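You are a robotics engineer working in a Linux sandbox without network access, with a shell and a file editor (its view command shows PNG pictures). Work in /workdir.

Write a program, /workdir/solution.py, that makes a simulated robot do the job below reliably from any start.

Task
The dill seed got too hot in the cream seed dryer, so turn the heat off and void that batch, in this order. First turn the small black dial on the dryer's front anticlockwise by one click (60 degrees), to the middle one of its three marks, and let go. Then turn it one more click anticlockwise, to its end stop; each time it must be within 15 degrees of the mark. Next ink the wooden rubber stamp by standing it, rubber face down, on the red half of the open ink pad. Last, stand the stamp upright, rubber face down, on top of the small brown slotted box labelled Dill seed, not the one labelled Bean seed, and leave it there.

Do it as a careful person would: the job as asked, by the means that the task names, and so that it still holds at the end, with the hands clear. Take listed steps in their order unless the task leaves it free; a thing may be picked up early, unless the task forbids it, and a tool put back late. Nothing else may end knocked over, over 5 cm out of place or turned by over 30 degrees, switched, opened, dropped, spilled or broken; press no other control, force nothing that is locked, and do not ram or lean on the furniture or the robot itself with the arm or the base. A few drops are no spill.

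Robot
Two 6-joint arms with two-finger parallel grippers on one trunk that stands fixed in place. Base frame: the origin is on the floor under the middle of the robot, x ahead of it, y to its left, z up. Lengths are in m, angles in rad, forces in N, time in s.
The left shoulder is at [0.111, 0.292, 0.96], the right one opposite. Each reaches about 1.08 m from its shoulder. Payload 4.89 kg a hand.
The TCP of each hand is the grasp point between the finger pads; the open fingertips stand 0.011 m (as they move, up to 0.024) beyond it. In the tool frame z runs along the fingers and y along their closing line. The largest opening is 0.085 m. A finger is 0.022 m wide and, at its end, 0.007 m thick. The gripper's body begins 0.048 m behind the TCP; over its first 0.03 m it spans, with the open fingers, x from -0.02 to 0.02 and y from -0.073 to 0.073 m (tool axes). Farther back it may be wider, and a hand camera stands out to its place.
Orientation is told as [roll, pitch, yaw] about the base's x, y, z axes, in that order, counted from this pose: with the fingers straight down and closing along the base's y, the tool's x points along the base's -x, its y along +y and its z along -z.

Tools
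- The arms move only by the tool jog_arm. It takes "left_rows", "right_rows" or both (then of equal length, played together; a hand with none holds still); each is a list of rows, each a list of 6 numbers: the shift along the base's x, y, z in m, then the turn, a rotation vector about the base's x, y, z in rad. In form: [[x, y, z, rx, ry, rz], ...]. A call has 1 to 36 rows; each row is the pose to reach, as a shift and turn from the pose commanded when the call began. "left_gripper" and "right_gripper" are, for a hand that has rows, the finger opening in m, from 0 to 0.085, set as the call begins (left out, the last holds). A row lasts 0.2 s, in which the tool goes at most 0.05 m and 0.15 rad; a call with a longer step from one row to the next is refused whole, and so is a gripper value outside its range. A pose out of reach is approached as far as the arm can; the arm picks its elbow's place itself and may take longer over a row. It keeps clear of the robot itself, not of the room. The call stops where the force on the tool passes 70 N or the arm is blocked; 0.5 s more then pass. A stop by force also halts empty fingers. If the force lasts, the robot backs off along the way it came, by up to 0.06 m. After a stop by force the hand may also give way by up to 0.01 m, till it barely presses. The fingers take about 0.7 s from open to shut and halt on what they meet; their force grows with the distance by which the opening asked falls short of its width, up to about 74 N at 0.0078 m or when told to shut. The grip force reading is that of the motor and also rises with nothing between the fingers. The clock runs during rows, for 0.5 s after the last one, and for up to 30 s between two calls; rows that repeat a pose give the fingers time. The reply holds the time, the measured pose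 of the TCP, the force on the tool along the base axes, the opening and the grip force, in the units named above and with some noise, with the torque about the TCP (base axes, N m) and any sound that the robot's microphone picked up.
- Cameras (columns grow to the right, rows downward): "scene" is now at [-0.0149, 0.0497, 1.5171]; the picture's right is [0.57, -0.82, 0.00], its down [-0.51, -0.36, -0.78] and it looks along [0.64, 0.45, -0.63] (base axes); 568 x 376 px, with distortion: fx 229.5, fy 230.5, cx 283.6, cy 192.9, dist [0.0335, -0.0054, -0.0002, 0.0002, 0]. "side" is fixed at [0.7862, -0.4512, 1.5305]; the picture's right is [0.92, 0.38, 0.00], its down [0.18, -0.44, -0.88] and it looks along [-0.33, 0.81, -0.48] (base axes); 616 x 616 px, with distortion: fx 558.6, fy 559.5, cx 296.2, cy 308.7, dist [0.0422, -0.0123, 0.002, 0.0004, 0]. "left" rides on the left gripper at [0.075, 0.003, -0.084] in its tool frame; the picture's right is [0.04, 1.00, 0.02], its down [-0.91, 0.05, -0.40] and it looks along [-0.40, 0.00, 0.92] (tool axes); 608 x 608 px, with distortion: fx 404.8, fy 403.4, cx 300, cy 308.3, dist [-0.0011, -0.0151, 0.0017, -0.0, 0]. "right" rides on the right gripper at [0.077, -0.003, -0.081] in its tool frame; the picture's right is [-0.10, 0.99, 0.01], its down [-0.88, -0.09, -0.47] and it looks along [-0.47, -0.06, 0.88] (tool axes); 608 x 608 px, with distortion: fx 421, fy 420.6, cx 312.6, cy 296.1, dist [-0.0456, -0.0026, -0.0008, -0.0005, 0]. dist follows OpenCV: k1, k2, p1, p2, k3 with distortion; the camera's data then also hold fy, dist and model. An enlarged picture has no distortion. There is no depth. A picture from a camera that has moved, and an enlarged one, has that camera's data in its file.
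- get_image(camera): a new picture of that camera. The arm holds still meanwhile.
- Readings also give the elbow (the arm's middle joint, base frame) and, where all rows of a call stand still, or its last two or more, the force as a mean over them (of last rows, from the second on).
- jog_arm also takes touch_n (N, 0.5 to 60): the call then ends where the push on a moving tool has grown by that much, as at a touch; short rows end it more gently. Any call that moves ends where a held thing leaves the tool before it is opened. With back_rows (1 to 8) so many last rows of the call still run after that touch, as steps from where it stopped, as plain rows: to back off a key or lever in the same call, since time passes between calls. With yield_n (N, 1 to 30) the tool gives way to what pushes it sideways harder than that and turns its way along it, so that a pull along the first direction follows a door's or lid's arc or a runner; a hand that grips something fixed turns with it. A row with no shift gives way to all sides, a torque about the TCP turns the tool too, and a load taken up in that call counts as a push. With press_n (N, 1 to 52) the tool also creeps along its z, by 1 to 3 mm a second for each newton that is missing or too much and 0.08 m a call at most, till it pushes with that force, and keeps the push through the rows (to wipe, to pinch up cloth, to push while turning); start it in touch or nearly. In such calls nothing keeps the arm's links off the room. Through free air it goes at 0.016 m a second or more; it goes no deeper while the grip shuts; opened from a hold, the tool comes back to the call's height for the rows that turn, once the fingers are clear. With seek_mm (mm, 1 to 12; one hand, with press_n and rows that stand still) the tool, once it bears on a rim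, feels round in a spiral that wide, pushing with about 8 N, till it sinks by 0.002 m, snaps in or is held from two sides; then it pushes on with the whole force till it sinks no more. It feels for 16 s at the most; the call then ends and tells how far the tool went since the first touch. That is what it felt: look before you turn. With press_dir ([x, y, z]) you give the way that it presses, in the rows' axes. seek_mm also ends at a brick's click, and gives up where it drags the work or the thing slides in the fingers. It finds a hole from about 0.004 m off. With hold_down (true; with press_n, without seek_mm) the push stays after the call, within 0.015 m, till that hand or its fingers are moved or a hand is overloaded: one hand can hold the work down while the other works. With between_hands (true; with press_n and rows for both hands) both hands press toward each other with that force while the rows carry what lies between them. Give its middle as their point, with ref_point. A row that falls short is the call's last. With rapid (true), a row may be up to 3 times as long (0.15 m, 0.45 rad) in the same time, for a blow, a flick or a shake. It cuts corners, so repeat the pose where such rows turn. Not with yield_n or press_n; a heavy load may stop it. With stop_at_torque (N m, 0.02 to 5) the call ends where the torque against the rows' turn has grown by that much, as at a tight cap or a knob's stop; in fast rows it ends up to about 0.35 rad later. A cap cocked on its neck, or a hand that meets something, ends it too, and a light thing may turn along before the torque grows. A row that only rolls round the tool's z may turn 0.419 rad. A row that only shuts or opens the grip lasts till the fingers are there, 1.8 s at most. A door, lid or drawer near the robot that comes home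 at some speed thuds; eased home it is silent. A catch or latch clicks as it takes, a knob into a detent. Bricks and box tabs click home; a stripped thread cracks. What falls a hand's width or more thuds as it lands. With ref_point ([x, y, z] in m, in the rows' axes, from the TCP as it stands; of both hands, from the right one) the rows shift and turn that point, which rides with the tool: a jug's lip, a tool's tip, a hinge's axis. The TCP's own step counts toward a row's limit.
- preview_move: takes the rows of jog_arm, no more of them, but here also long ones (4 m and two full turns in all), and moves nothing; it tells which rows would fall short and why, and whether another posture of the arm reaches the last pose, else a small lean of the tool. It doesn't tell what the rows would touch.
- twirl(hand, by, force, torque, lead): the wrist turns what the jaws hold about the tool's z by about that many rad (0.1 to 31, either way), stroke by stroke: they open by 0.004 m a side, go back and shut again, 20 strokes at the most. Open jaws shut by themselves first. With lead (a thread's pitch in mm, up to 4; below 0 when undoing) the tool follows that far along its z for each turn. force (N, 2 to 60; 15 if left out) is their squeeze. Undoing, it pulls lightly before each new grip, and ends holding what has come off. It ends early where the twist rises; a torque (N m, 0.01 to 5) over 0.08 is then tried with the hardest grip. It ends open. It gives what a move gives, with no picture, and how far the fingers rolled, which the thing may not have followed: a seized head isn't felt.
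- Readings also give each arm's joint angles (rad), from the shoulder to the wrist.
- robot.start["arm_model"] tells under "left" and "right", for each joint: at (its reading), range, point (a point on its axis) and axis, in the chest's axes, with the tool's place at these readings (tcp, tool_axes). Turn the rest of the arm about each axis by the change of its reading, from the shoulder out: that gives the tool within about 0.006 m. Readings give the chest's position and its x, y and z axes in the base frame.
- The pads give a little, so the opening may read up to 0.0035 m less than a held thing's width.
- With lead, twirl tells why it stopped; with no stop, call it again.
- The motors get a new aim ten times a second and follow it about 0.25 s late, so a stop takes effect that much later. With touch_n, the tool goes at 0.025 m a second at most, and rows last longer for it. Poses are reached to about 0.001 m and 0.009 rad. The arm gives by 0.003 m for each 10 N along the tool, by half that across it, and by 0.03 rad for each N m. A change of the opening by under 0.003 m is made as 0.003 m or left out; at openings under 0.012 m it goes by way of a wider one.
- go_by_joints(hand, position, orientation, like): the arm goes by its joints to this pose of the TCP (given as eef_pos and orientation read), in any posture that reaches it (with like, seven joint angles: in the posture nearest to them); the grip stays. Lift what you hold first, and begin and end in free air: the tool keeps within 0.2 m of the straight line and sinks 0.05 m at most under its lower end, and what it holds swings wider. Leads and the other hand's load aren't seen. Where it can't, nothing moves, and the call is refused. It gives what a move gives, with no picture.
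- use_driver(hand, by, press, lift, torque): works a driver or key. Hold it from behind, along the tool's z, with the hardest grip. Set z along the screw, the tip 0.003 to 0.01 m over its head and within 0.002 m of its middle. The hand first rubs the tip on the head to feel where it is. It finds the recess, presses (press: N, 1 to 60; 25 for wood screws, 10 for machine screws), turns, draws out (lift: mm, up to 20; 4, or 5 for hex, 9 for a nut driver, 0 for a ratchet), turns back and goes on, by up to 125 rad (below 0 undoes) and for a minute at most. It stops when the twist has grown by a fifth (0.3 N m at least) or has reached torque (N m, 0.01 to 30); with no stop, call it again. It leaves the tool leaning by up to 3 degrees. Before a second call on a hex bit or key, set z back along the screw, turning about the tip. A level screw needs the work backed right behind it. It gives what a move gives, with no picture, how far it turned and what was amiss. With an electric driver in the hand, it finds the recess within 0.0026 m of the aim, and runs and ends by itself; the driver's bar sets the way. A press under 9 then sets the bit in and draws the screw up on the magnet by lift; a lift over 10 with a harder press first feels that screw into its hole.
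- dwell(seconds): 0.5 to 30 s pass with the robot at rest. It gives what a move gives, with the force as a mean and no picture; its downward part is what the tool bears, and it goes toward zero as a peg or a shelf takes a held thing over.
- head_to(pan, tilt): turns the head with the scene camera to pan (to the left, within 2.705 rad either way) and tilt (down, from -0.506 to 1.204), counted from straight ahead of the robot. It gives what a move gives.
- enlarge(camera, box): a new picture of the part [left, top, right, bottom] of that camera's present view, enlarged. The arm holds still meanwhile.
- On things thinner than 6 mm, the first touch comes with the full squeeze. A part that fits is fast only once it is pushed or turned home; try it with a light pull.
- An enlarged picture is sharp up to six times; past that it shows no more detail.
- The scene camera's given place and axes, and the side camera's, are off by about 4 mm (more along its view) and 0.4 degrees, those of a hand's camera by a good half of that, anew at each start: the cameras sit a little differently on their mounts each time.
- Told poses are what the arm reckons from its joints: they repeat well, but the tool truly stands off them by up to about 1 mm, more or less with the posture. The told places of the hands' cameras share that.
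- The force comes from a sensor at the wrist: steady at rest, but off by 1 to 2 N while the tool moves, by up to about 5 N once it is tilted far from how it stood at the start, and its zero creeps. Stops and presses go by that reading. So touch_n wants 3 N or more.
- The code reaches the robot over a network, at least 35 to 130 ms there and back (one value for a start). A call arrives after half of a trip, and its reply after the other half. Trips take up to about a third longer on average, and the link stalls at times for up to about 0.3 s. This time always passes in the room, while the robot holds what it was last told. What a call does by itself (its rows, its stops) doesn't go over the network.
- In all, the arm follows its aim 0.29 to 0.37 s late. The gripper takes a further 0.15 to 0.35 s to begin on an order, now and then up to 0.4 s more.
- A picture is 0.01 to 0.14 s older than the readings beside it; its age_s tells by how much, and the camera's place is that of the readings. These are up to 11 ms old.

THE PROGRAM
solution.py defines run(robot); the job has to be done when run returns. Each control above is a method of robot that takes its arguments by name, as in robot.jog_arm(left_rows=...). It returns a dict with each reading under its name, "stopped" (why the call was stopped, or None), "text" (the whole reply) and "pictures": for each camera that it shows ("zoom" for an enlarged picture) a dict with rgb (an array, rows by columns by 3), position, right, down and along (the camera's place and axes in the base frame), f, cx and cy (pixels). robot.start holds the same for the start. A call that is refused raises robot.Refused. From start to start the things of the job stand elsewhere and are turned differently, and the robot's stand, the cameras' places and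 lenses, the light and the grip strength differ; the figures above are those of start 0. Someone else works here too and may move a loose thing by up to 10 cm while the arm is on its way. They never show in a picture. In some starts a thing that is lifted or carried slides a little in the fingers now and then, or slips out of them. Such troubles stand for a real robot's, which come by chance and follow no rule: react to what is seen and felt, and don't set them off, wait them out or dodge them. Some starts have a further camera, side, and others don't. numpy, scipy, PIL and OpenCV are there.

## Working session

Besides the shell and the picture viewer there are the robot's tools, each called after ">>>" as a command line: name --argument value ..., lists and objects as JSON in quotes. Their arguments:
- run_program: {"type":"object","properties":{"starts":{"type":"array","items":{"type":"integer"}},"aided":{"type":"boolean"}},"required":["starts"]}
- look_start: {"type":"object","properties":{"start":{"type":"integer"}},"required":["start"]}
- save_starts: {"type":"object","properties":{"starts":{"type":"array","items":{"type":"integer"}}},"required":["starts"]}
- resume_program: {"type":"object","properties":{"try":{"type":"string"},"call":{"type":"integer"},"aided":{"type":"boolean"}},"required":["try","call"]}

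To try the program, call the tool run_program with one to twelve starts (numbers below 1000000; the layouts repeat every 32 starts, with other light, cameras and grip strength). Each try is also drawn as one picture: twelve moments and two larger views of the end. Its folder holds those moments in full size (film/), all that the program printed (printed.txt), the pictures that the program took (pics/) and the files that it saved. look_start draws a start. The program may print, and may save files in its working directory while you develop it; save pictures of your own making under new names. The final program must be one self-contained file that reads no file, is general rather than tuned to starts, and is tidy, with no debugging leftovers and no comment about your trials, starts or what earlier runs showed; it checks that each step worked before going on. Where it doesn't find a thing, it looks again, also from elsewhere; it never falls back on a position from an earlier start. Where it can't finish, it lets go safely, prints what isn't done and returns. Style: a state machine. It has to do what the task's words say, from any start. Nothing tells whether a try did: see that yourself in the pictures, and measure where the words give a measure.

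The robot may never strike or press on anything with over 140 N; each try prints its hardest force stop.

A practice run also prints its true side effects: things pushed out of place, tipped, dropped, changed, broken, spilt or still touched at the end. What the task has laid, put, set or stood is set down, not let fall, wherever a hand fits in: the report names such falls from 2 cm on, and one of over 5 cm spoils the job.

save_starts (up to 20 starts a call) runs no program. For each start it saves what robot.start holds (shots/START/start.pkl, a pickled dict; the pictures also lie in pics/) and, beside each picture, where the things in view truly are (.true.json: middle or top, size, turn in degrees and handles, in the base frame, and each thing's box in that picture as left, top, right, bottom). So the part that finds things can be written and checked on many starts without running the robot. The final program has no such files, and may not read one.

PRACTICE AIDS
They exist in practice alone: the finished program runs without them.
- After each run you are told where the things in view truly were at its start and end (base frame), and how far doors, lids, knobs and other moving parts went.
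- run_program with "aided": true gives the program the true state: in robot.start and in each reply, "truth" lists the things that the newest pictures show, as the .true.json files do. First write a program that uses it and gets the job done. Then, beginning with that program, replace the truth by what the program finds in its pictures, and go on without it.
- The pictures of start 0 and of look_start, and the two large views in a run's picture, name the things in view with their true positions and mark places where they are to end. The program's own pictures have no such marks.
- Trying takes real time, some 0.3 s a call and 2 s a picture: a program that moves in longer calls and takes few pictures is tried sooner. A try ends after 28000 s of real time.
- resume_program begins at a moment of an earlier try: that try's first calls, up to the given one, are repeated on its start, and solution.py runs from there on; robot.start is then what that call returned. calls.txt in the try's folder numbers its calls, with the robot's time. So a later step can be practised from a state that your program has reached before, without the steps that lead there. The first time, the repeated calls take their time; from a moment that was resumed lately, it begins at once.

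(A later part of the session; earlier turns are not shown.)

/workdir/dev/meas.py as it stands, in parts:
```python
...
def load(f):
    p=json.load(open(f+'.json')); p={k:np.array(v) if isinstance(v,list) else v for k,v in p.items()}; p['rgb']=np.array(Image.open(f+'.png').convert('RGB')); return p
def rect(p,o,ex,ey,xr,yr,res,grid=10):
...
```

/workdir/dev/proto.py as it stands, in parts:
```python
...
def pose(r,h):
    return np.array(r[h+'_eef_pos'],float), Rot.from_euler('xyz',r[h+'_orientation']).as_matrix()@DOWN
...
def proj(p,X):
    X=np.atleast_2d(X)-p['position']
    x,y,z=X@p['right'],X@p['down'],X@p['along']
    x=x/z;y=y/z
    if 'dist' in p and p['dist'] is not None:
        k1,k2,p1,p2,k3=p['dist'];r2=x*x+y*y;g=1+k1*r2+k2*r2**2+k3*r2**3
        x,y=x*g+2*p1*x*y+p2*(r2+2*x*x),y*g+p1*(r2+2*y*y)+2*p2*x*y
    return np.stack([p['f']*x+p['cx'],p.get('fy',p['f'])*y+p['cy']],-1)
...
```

View /workdir/pics/m.png

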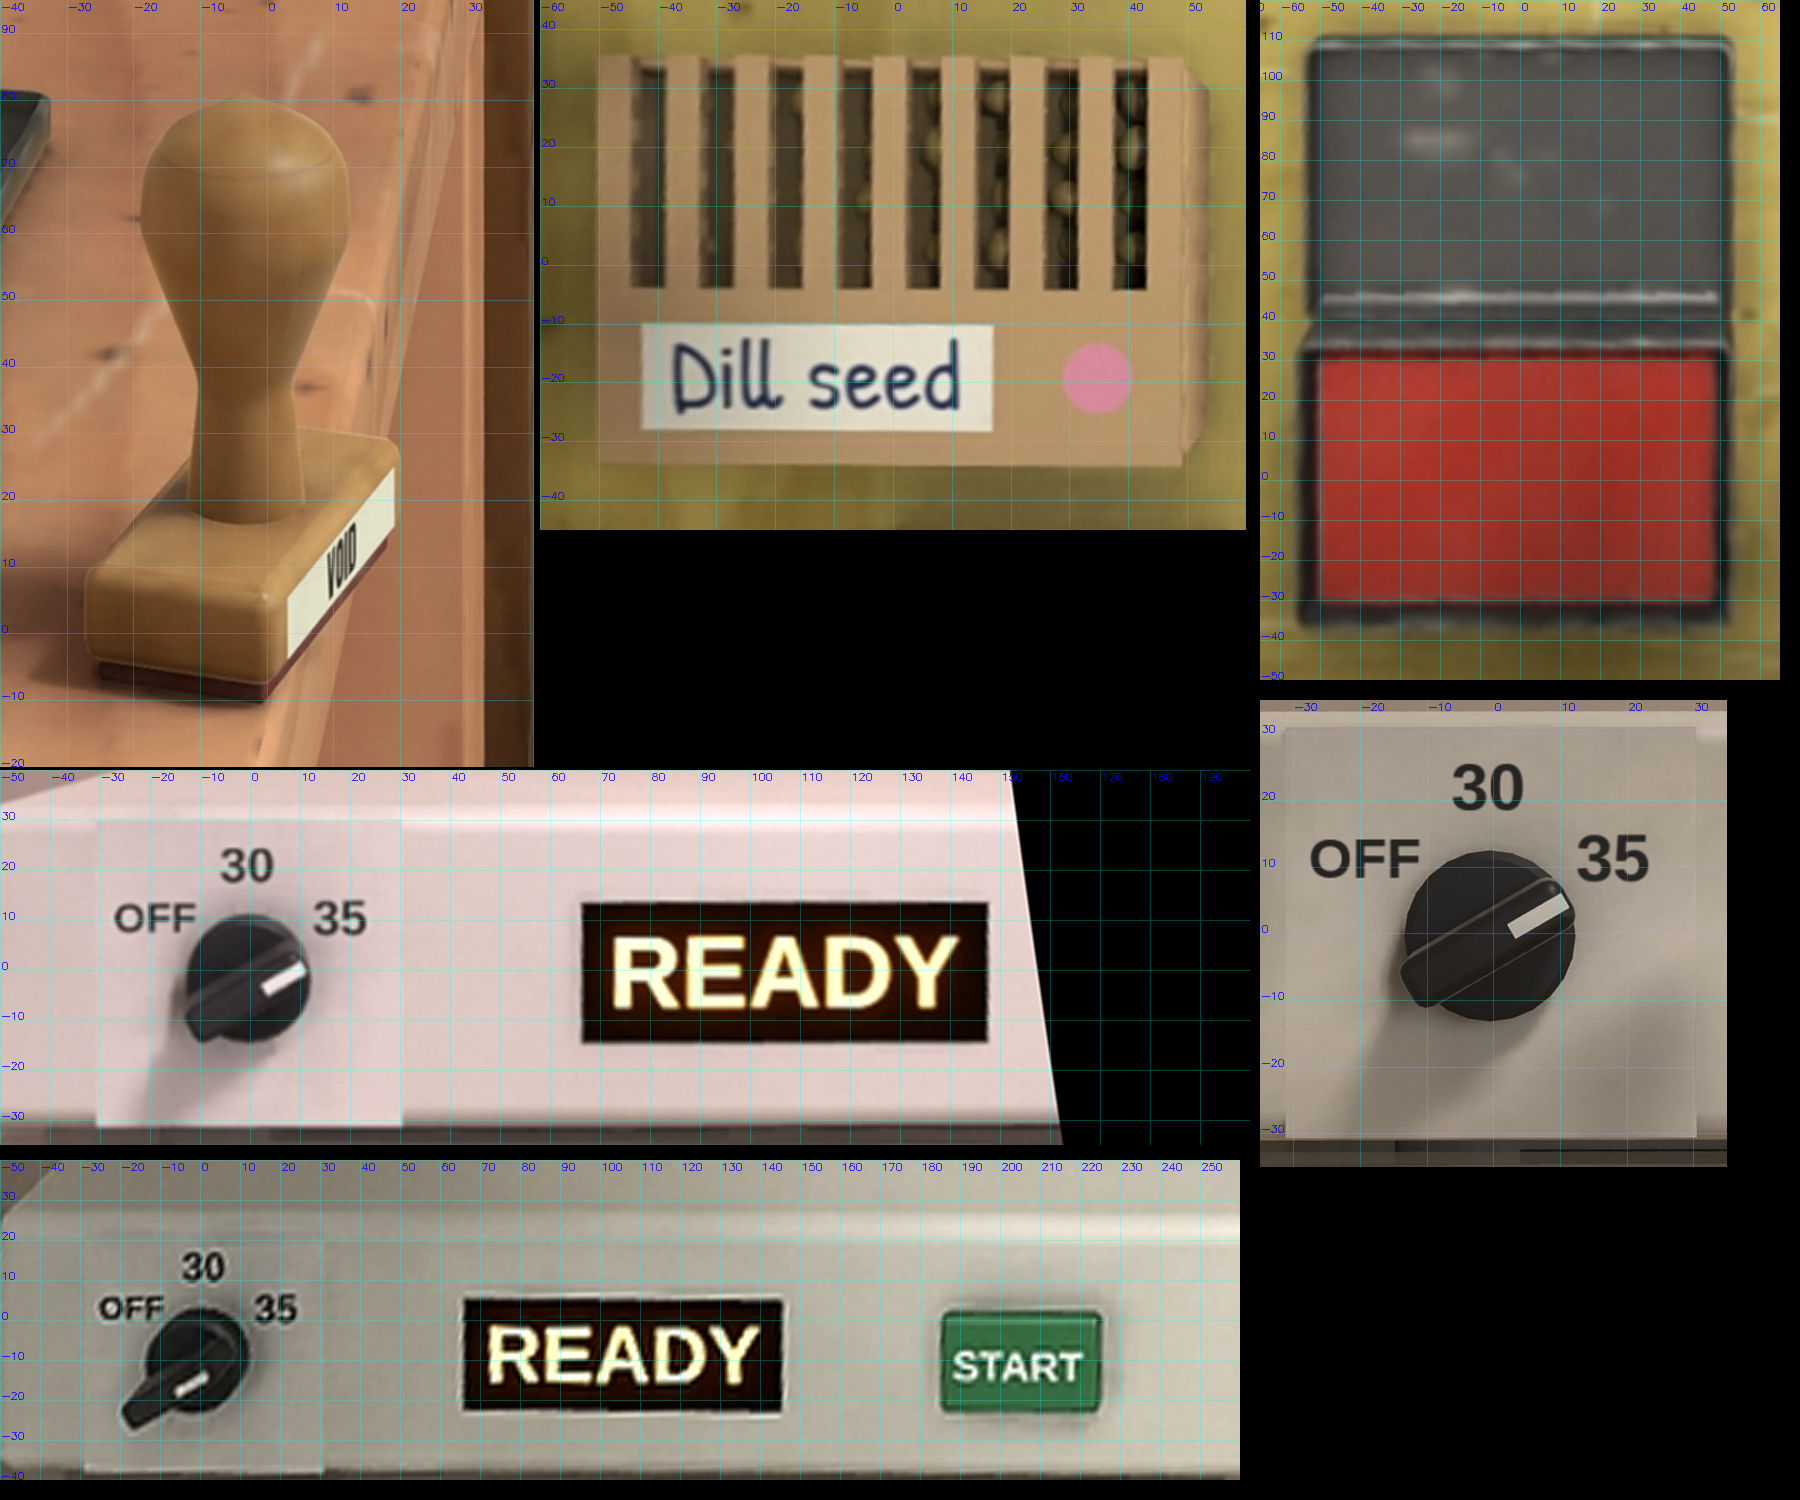

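```bash
cd /workdir; ls . dev runs; cp solution.py dev/proto.py; cat > dev/meas2.py <<'E'
from meas import *
W=Image.new('RGB',(1800,800)); c=[]
for s in range(20):
    st=pickle.load(open(f'shots/{s}/start.pkl','rb'))
    for h in ['left','right']:
        p0,R=pose(st,h)
        for cam in ['side']:
            p=st['pictures'][cam]; v=p0-R[:,2]*0.08-p['position']; d=np.linalg.norm(v); v/=d
            u=proj(p,np.array([p0,p0-R[:,2]*0.15]))
            if (u>40).all() and (u<576).all(): c.append((abs(v@R[:,1]),abs(v@R[:,0]),s,h,cam))
sel=sorted(c)[::-1][:2]+sorted(c,key=lambda x:-x[1])[:1]; print(sel)
for i,(a,b,s,h,cam) in enumerate(sel):
    st=pickle.load(open(f'shots/{s}/start.pkl','rb')); p0,R=pose(st,h); p=dict(st['pictures'][cam]); p['rgb']=(255*(p['rgb']/255)**0.55).astype(np.uint8)
    W.paste(Image.fromarray(rect(p,p0,R[:,0 if i<2 else 1],-R[:,2],(-120,120),(-30,290),0.4,20)),(600*i,0))
W.save('pics/m.png')
E
python3 dev/meas2.py
```

```text
.:
dev
lst.py
lst2.py
mont.py
pics
runs
shots
solution.py
start0

dev:
base.py
kin.py
meas.py

runs:
002_start14
002_start2
003_start14
003_start16
003_start5
004_start0
004_start1
004_start2
004_start3
004_start4
004_start6
004_start7
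004_start8
004_start9
[(np.float64(0.9948653872967446), np.float64(0.07689368684275426), 14, 'left', 'side'), (np.float64(0.9935112610709519), np.float64(0.10676775006202074), 14, 'right', 'side'), (np.float64(0.333210911454778), np.float64(0.9405168217594214), 6, 'left', 'side')]
```

View /workdir/pics/m.png

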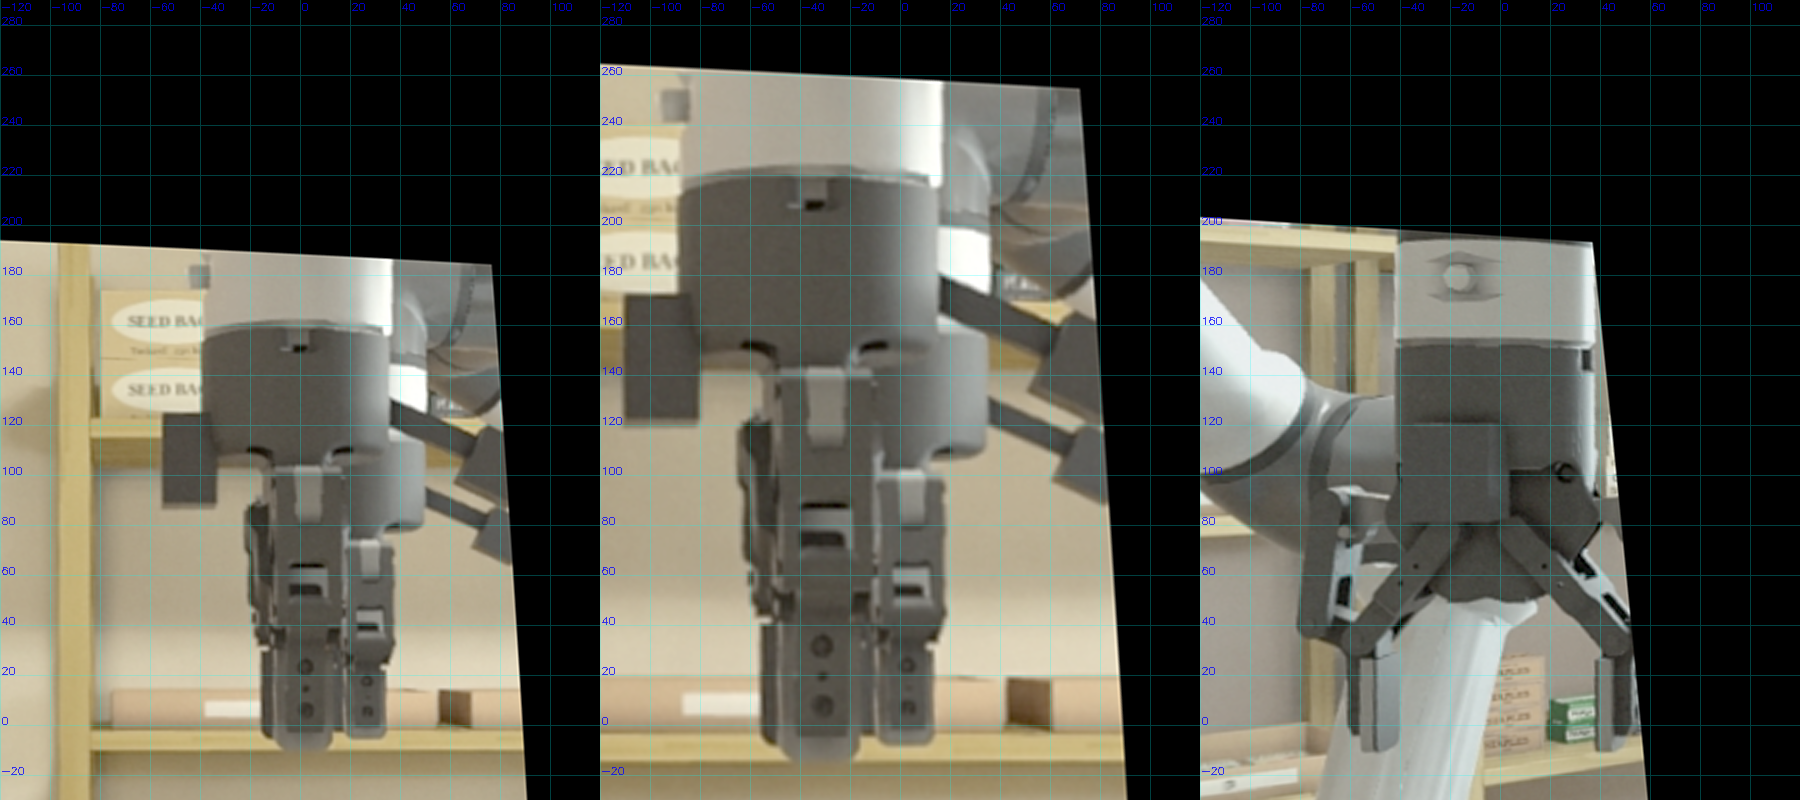

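```bash
cd /workdir; mkdir -p parts; cat > parts/1_geometry.py <<'E'
"""Turn the seed dryer's heat off, ink the stamp and stand it on the Dill seed box.

The job is a state machine (class Job). Things are found by fitting their shapes
to the pictures, and every step is checked in new pictures before the next begins.
Lengths are in m and angles in rad.
"""
import enum
import itertools
from dataclasses import dataclass

import cv2
import numpy as np
from scipy.spatial.transform import Rotation

MM = 0.001
DEG = np.pi / 180
X, Y, Z = np.eye(3)


# ------------------------------------------------------------------ geometry

def turn(vector):
    """The rotation matrix (or matrices) of a rotation vector."""
    return Rotation.from_rotvec(vector).as_matrix()


def turn_between(start, end):
    """The rotation vector, in base axes, that takes one set of axes to another."""
    return Rotation.from_matrix(end @ start.T).as_rotvec()


def length(vectors):
    return np.linalg.norm(vectors, axis=-1)


def unit(vectors):
    return vectors / (length(vectors)[..., None] + 1e-12)


def wrap(angle, period=2 * np.pi):
    return (angle + period / 2) % period - period / 2


def bearing(vector):
    return np.arctan2(vector[1], vector[0])


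def lattice(xs, ys, zs):
    """All points with these coordinates, as an array [x, y, z, 3]."""
    return np.stack(np.meshgrid(xs, ys, zs, indexing="ij"), -1)


def corners(xs, ys, zs):
    return lattice(xs, ys, zs).reshape(-1, 3)


@dataclass
class Pose:
    """A place, with its axes as columns. It may also hold a batch of them."""
    at: np.ndarray
    axes: np.ndarray

    @staticmethod
    def level(at, yaw):
        return Pose(np.asarray(at, float), turn(np.multiply.outer(yaw, Z)))

    @property
    def yaw(self):
        return bearing(self.axes[:, 0])

    @property
    def tilt(self):
        return np.arccos(np.clip(self.axes[2, 2], -1, 1))

    def place(self, points):
        """Where points given in this frame lie."""
        turned = np.asarray(points) @ np.swapaxes(self.axes, -1, -2)
        return turned + (self.at if self.at.ndim == 1 else self.at[:, None])

    def local(self, points):
        return (np.asarray(points) - self.at) @ self.axes

    def shifted(self, shift):
        return Pose(self.at + shift, self.axes)

    def backed(self, distance):
        return self.shifted(-distance * self.axes[:, 2])

    def inverse(self):
        return Pose(-self.at @ self.axes, self.axes.T)

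    def __matmul__(self, other):
        return Pose(self.place(other.at), self.axes @ other.axes)

    def steps_to(self, other, stride, swing):
        """Evenly spaced poses on the straight way to another, which is the last."""
        shift, spin = other.at - self.at, turn_between(self.axes, other.axes)
        count = int(max(length(shift) / stride, length(spin) / swing)) + 1
        return [Pose(self.at + part * shift, turn(part * spin) @ self.axes)
                for part in np.arange(1, count + 1) / count]


def climb(score, start, spread, rounds=16, count=100):
    """Maximise a score that takes a batch of parameter rows; gives (row, score)."""
    random = np.random.default_rng(0)
    mean = best = np.asarray(start, float)
    shape = np.diag(np.square(spread))
    weights = np.log(count // 5 + 0.5) - np.log(np.arange(1, count // 5 + 1))
    weights /= weights.sum()
    for _ in range(rounds):
        trials = random.multivariate_normal(mean, shape, count)
        trials[:2] = best, mean
        scores = score(trials)
        order = np.argsort(-scores)[:len(weights)]
        best, steps = trials[order[0]], trials[order] - mean
        shape = 0.3 * shape + 0.7 * (steps.T * weights) @ steps
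        mean = mean + weights @ steps
    return best, scores.max()


def peaks(values, count, radius):
    """The indices of the highest values that lie apart in the first two axes."""
    values, found = values.copy(), []
    for _ in range(count):
        index = np.unravel_index(values.argmax(), values.shape)
        found.append(index)
        values[tuple(slice(max(i - radius, 0), i + radius + 1) for i in index[:2])] = -np.inf
    return found


E
cat > parts/2_vision.py <<'E'
# ------------------------------------------------------------------ pictures

class View:
    """A picture with its camera model, and a mask of what the hand hides in it."""

    def __init__(self, picture):
        self.camera = Pose(np.array(picture["position"], float),
                           np.array([picture[key] for key in ("right", "down", "along")]).T)
        self.focal = np.array([picture["f"], picture.get("fy", picture["f"])], float)
        self.centre = np.array([picture["cx"], picture["cy"]], float)
        self.dist = np.array(picture.get("dist", np.zeros(5)), float)
        self.rgb = np.asarray(picture["rgb"], np.float32) / 255
        self.size = np.array(self.rgb.shape[1::-1])
        self.open = np.ones(self.rgb.shape[:2], np.float32)

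    def project(self, points):
        local = self.camera.local(points)
        depth = np.maximum(local[..., 2], 0.45 * length(local[..., :2]) + 1e-6)
        x, y = local[..., 0] / depth, local[..., 1] / depth
        if self.dist.any():
            k1, k2, p1, p2, k3 = self.dist
            r2 = x * x + y * y
            gain = 1 + r2 * (k1 + r2 * (k2 + r2 * k3))
            x, y = (x * gain + 2 * p1 * x * y + p2 * (r2 + 2 * x * x),
                    y * gain + 2 * p2 * x * y + p1 * (r2 + 2 * y * y))
        return (np.stack([x, y], -1) * self.focal + self.centre).astype(np.float32)

    def ray(self, pixel):
        flat = (np.reshape(pixel, (1, 1, 2)) - self.centre) / self.focal
        x, y = cv2.undistortPoints(flat, np.eye(3), self.dist)[0, 0]
        return unit(self.camera.axes @ [x, y, 1])

    def colours(self, points):
        """The colours at a 2-D array of points, and whether each is in sight."""
        pixels = self.project(points)
        return sample(self.rgb, pixels), sample(self.open, pixels)

    def hide(self, points):
        hull = cv2.convexHull(self.project(points).astype(np.int32))
        cv2.fillConvexPoly(self.open, hull, 0)


def sample(image, pixels):
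    return cv2.remap(image, pixels, None, cv2.INTER_LINEAR)


def blur(image, sigma):
    return cv2.GaussianBlur(image, (0, 0), sigma)


# ------------------------------------------------------------------ dryer, pad and boxes

class Pattern:
    """How a thing looks: coloured points in its own frame."""

    def __init__(self, points, colours):
        self.image = np.asarray(colours, np.float32)
        self.points, self.colours = points.reshape(-1, 3), self.image.reshape(-1, 3)

    def match(self, view, poses, scales=1.0):
        """For a batch of poses: the correlation with the picture and the part in sight."""
        seen, weights = view.colours(poses.place(self.points * np.reshape(scales, (-1, 1, 1))))
        total = weights.sum(1)[:, None] + 1e-3
        seen -= (np.einsum("np,npc->nc", weights, seen) / total)[:, None]
        drawn = self.colours - (weights @ self.colours / total)[:, None]

        def product(first, second):
            return np.einsum("np,npc,npc->n", weights, first, second)

        spread = np.sqrt(product(seen, seen) * product(drawn, drawn)) + 1e-4 * len(self.points)
        return product(seen, drawn) / spread, weights.mean(1)

    def score(self, views, poses, scales=1.0):
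        """The mean correlation over the pictures, marked down if little is in sight."""
        matches, parts = np.swapaxes([self.match(view, poses, scales) for view in views], 0, 1)
        return (matches * parts ** 2).sum(0) / np.maximum((parts ** 2).sum(0), 0.1)


def draw(us, vs, step, ground, patches, plane=(X, Y)):
    """A flat pattern, given in mm; each patch is a colour and a test of (u, v)."""
    u, v = np.meshgrid(*(np.arange(low, high + step / 2, step) for low, high in (us, vs)),
                       indexing="ij")
    layers = []
    for du, dv in itertools.product(np.array([-3, -1, 1, 3]) * step / 8, repeat=2):
        layers.append(np.tile(ground, u.shape + (1,)))
        for colour, inside in patches:
            layers[-1][inside(u + du, v + dv)] = colour
    return Pattern(np.stack([u, v], -1) @ np.array(plane) * MM, np.mean(layers, 0))


def oblong(u0, v0, half_u, half_v):
    return lambda u, v: (abs(u - u0) < half_u) & (abs(v - v0) < half_v)


def disc(u0, v0, radius):
    return lambda u, v: np.hypot(u - u0, v - v0) < radius


CREAM, BLACK, WHITE = (0.7, 0.68, 0.62), (0.12, 0.12, 0.12), (0.85, 0.85, 0.8)
MAP_STEP = 2

# The dryer's frame lies where the dial's axis meets the front: x into the dryer, z up.
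# Dial angles count clockwise from straight up, which is about that x.
FRONT = (-Y, Z)
DIAL_OVER_BENCH = 0.252
DIAL_DISC_DEPTH, DIAL_BAR_DEPTH = 0.006, 0.021
DIAL_MARKS = (0.0, -60 * DEG)
PANEL = draw((-32, 236), (-24, 24), 4, CREAM,
             [(BLACK, disc(0, -2, 13)), ((0.12, 0.05, 0.03), oblong(105, 0, 40, 14)),
              ((0.55, 0.45, 0.25), oblong(105, 0, 34, 7)),
              ((0.2, 0.45, 0.25), oblong(205, -2, 20, 12))], FRONT)
DISPLAY = draw((59, 151), (-20, 20), 1, CREAM,
               [(BLACK, oblong(105, 0, 40, 14))], FRONT)
DIAL_DISC = draw((-14, 14), (-14, 14), 0.7, CREAM, [(BLACK, disc(0, 0, 12.3))], FRONT)
POINTER = draw((-2.8, 2.8), (-10, 11), 0.35, BLACK, [(WHITE, oblong(0, 7.8, 1.1, 4.2))], FRONT)

PAD_HEIGHT, PAD_HALF = 0.014, np.array([0.048, 0.029])
PAD = draw((-54, 54), (-36, 36), MAP_STEP, BLACK, [((0.65, 0.17, 0.18), oblong(0, 0, 49.5, 31))])

BOX_HEIGHT, BOX_HALF = 0.030, np.array([0.050, 0.035])
BOX = draw((-48, 48), (-34, 34), MAP_STEP, (0.68, 0.54, 0.38),
           [((0.22, 0.16, 0.11), oblong(u, 14.5, 2.9, 19)) for u in np.linspace(-41, 41, 8)]
           + [(WHITE, oblong(-12.5, -19.5, 30, 9)), ((0.66, 0.66, 0.65), oblong(-12.5, -20, 25, 4.5)),
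              ((0.8, 0.5, 0.6), disc(35, -19.5, 6))])
E
python3 - <<'E'
import pickle,glob
from PIL import Image
W=Image.new('RGB',(1800,1200))
L={t:(p,r) for t,c,p,tr,r in pickle.load(open('runs/004_start0/log.pkl','rb'))}
L4={t:(p,r) for t,c,p,tr,r in pickle.load(open('runs/004_start4/log.pkl','rb'))[::-1]}
L5={t:(p,r) for t,c,p,tr,r in pickle.load(open('runs/003_start5/log.pkl','rb'))}
L6={t:(p,r) for t,c,p,tr,r in pickle.load(open('runs/004_start6/log.pkl','rb'))[::-1]}
for i,p in enumerate([L['scene'],L['dial0'],L['dialpre60'],L['dialgrip60'],L['around'],L['carry'],L['placed'],L4['placed'],L5['carry'],L6['carry'],L6['over0.05'],L6['lift']]):
    im=Image.fromarray(p[0]['rgb']); im.thumbnail((450,400)); W.paste(im,(450*(i%4),400*(i//4)))
W.save('pics/m.png')
E
```

```text
(no output)
```

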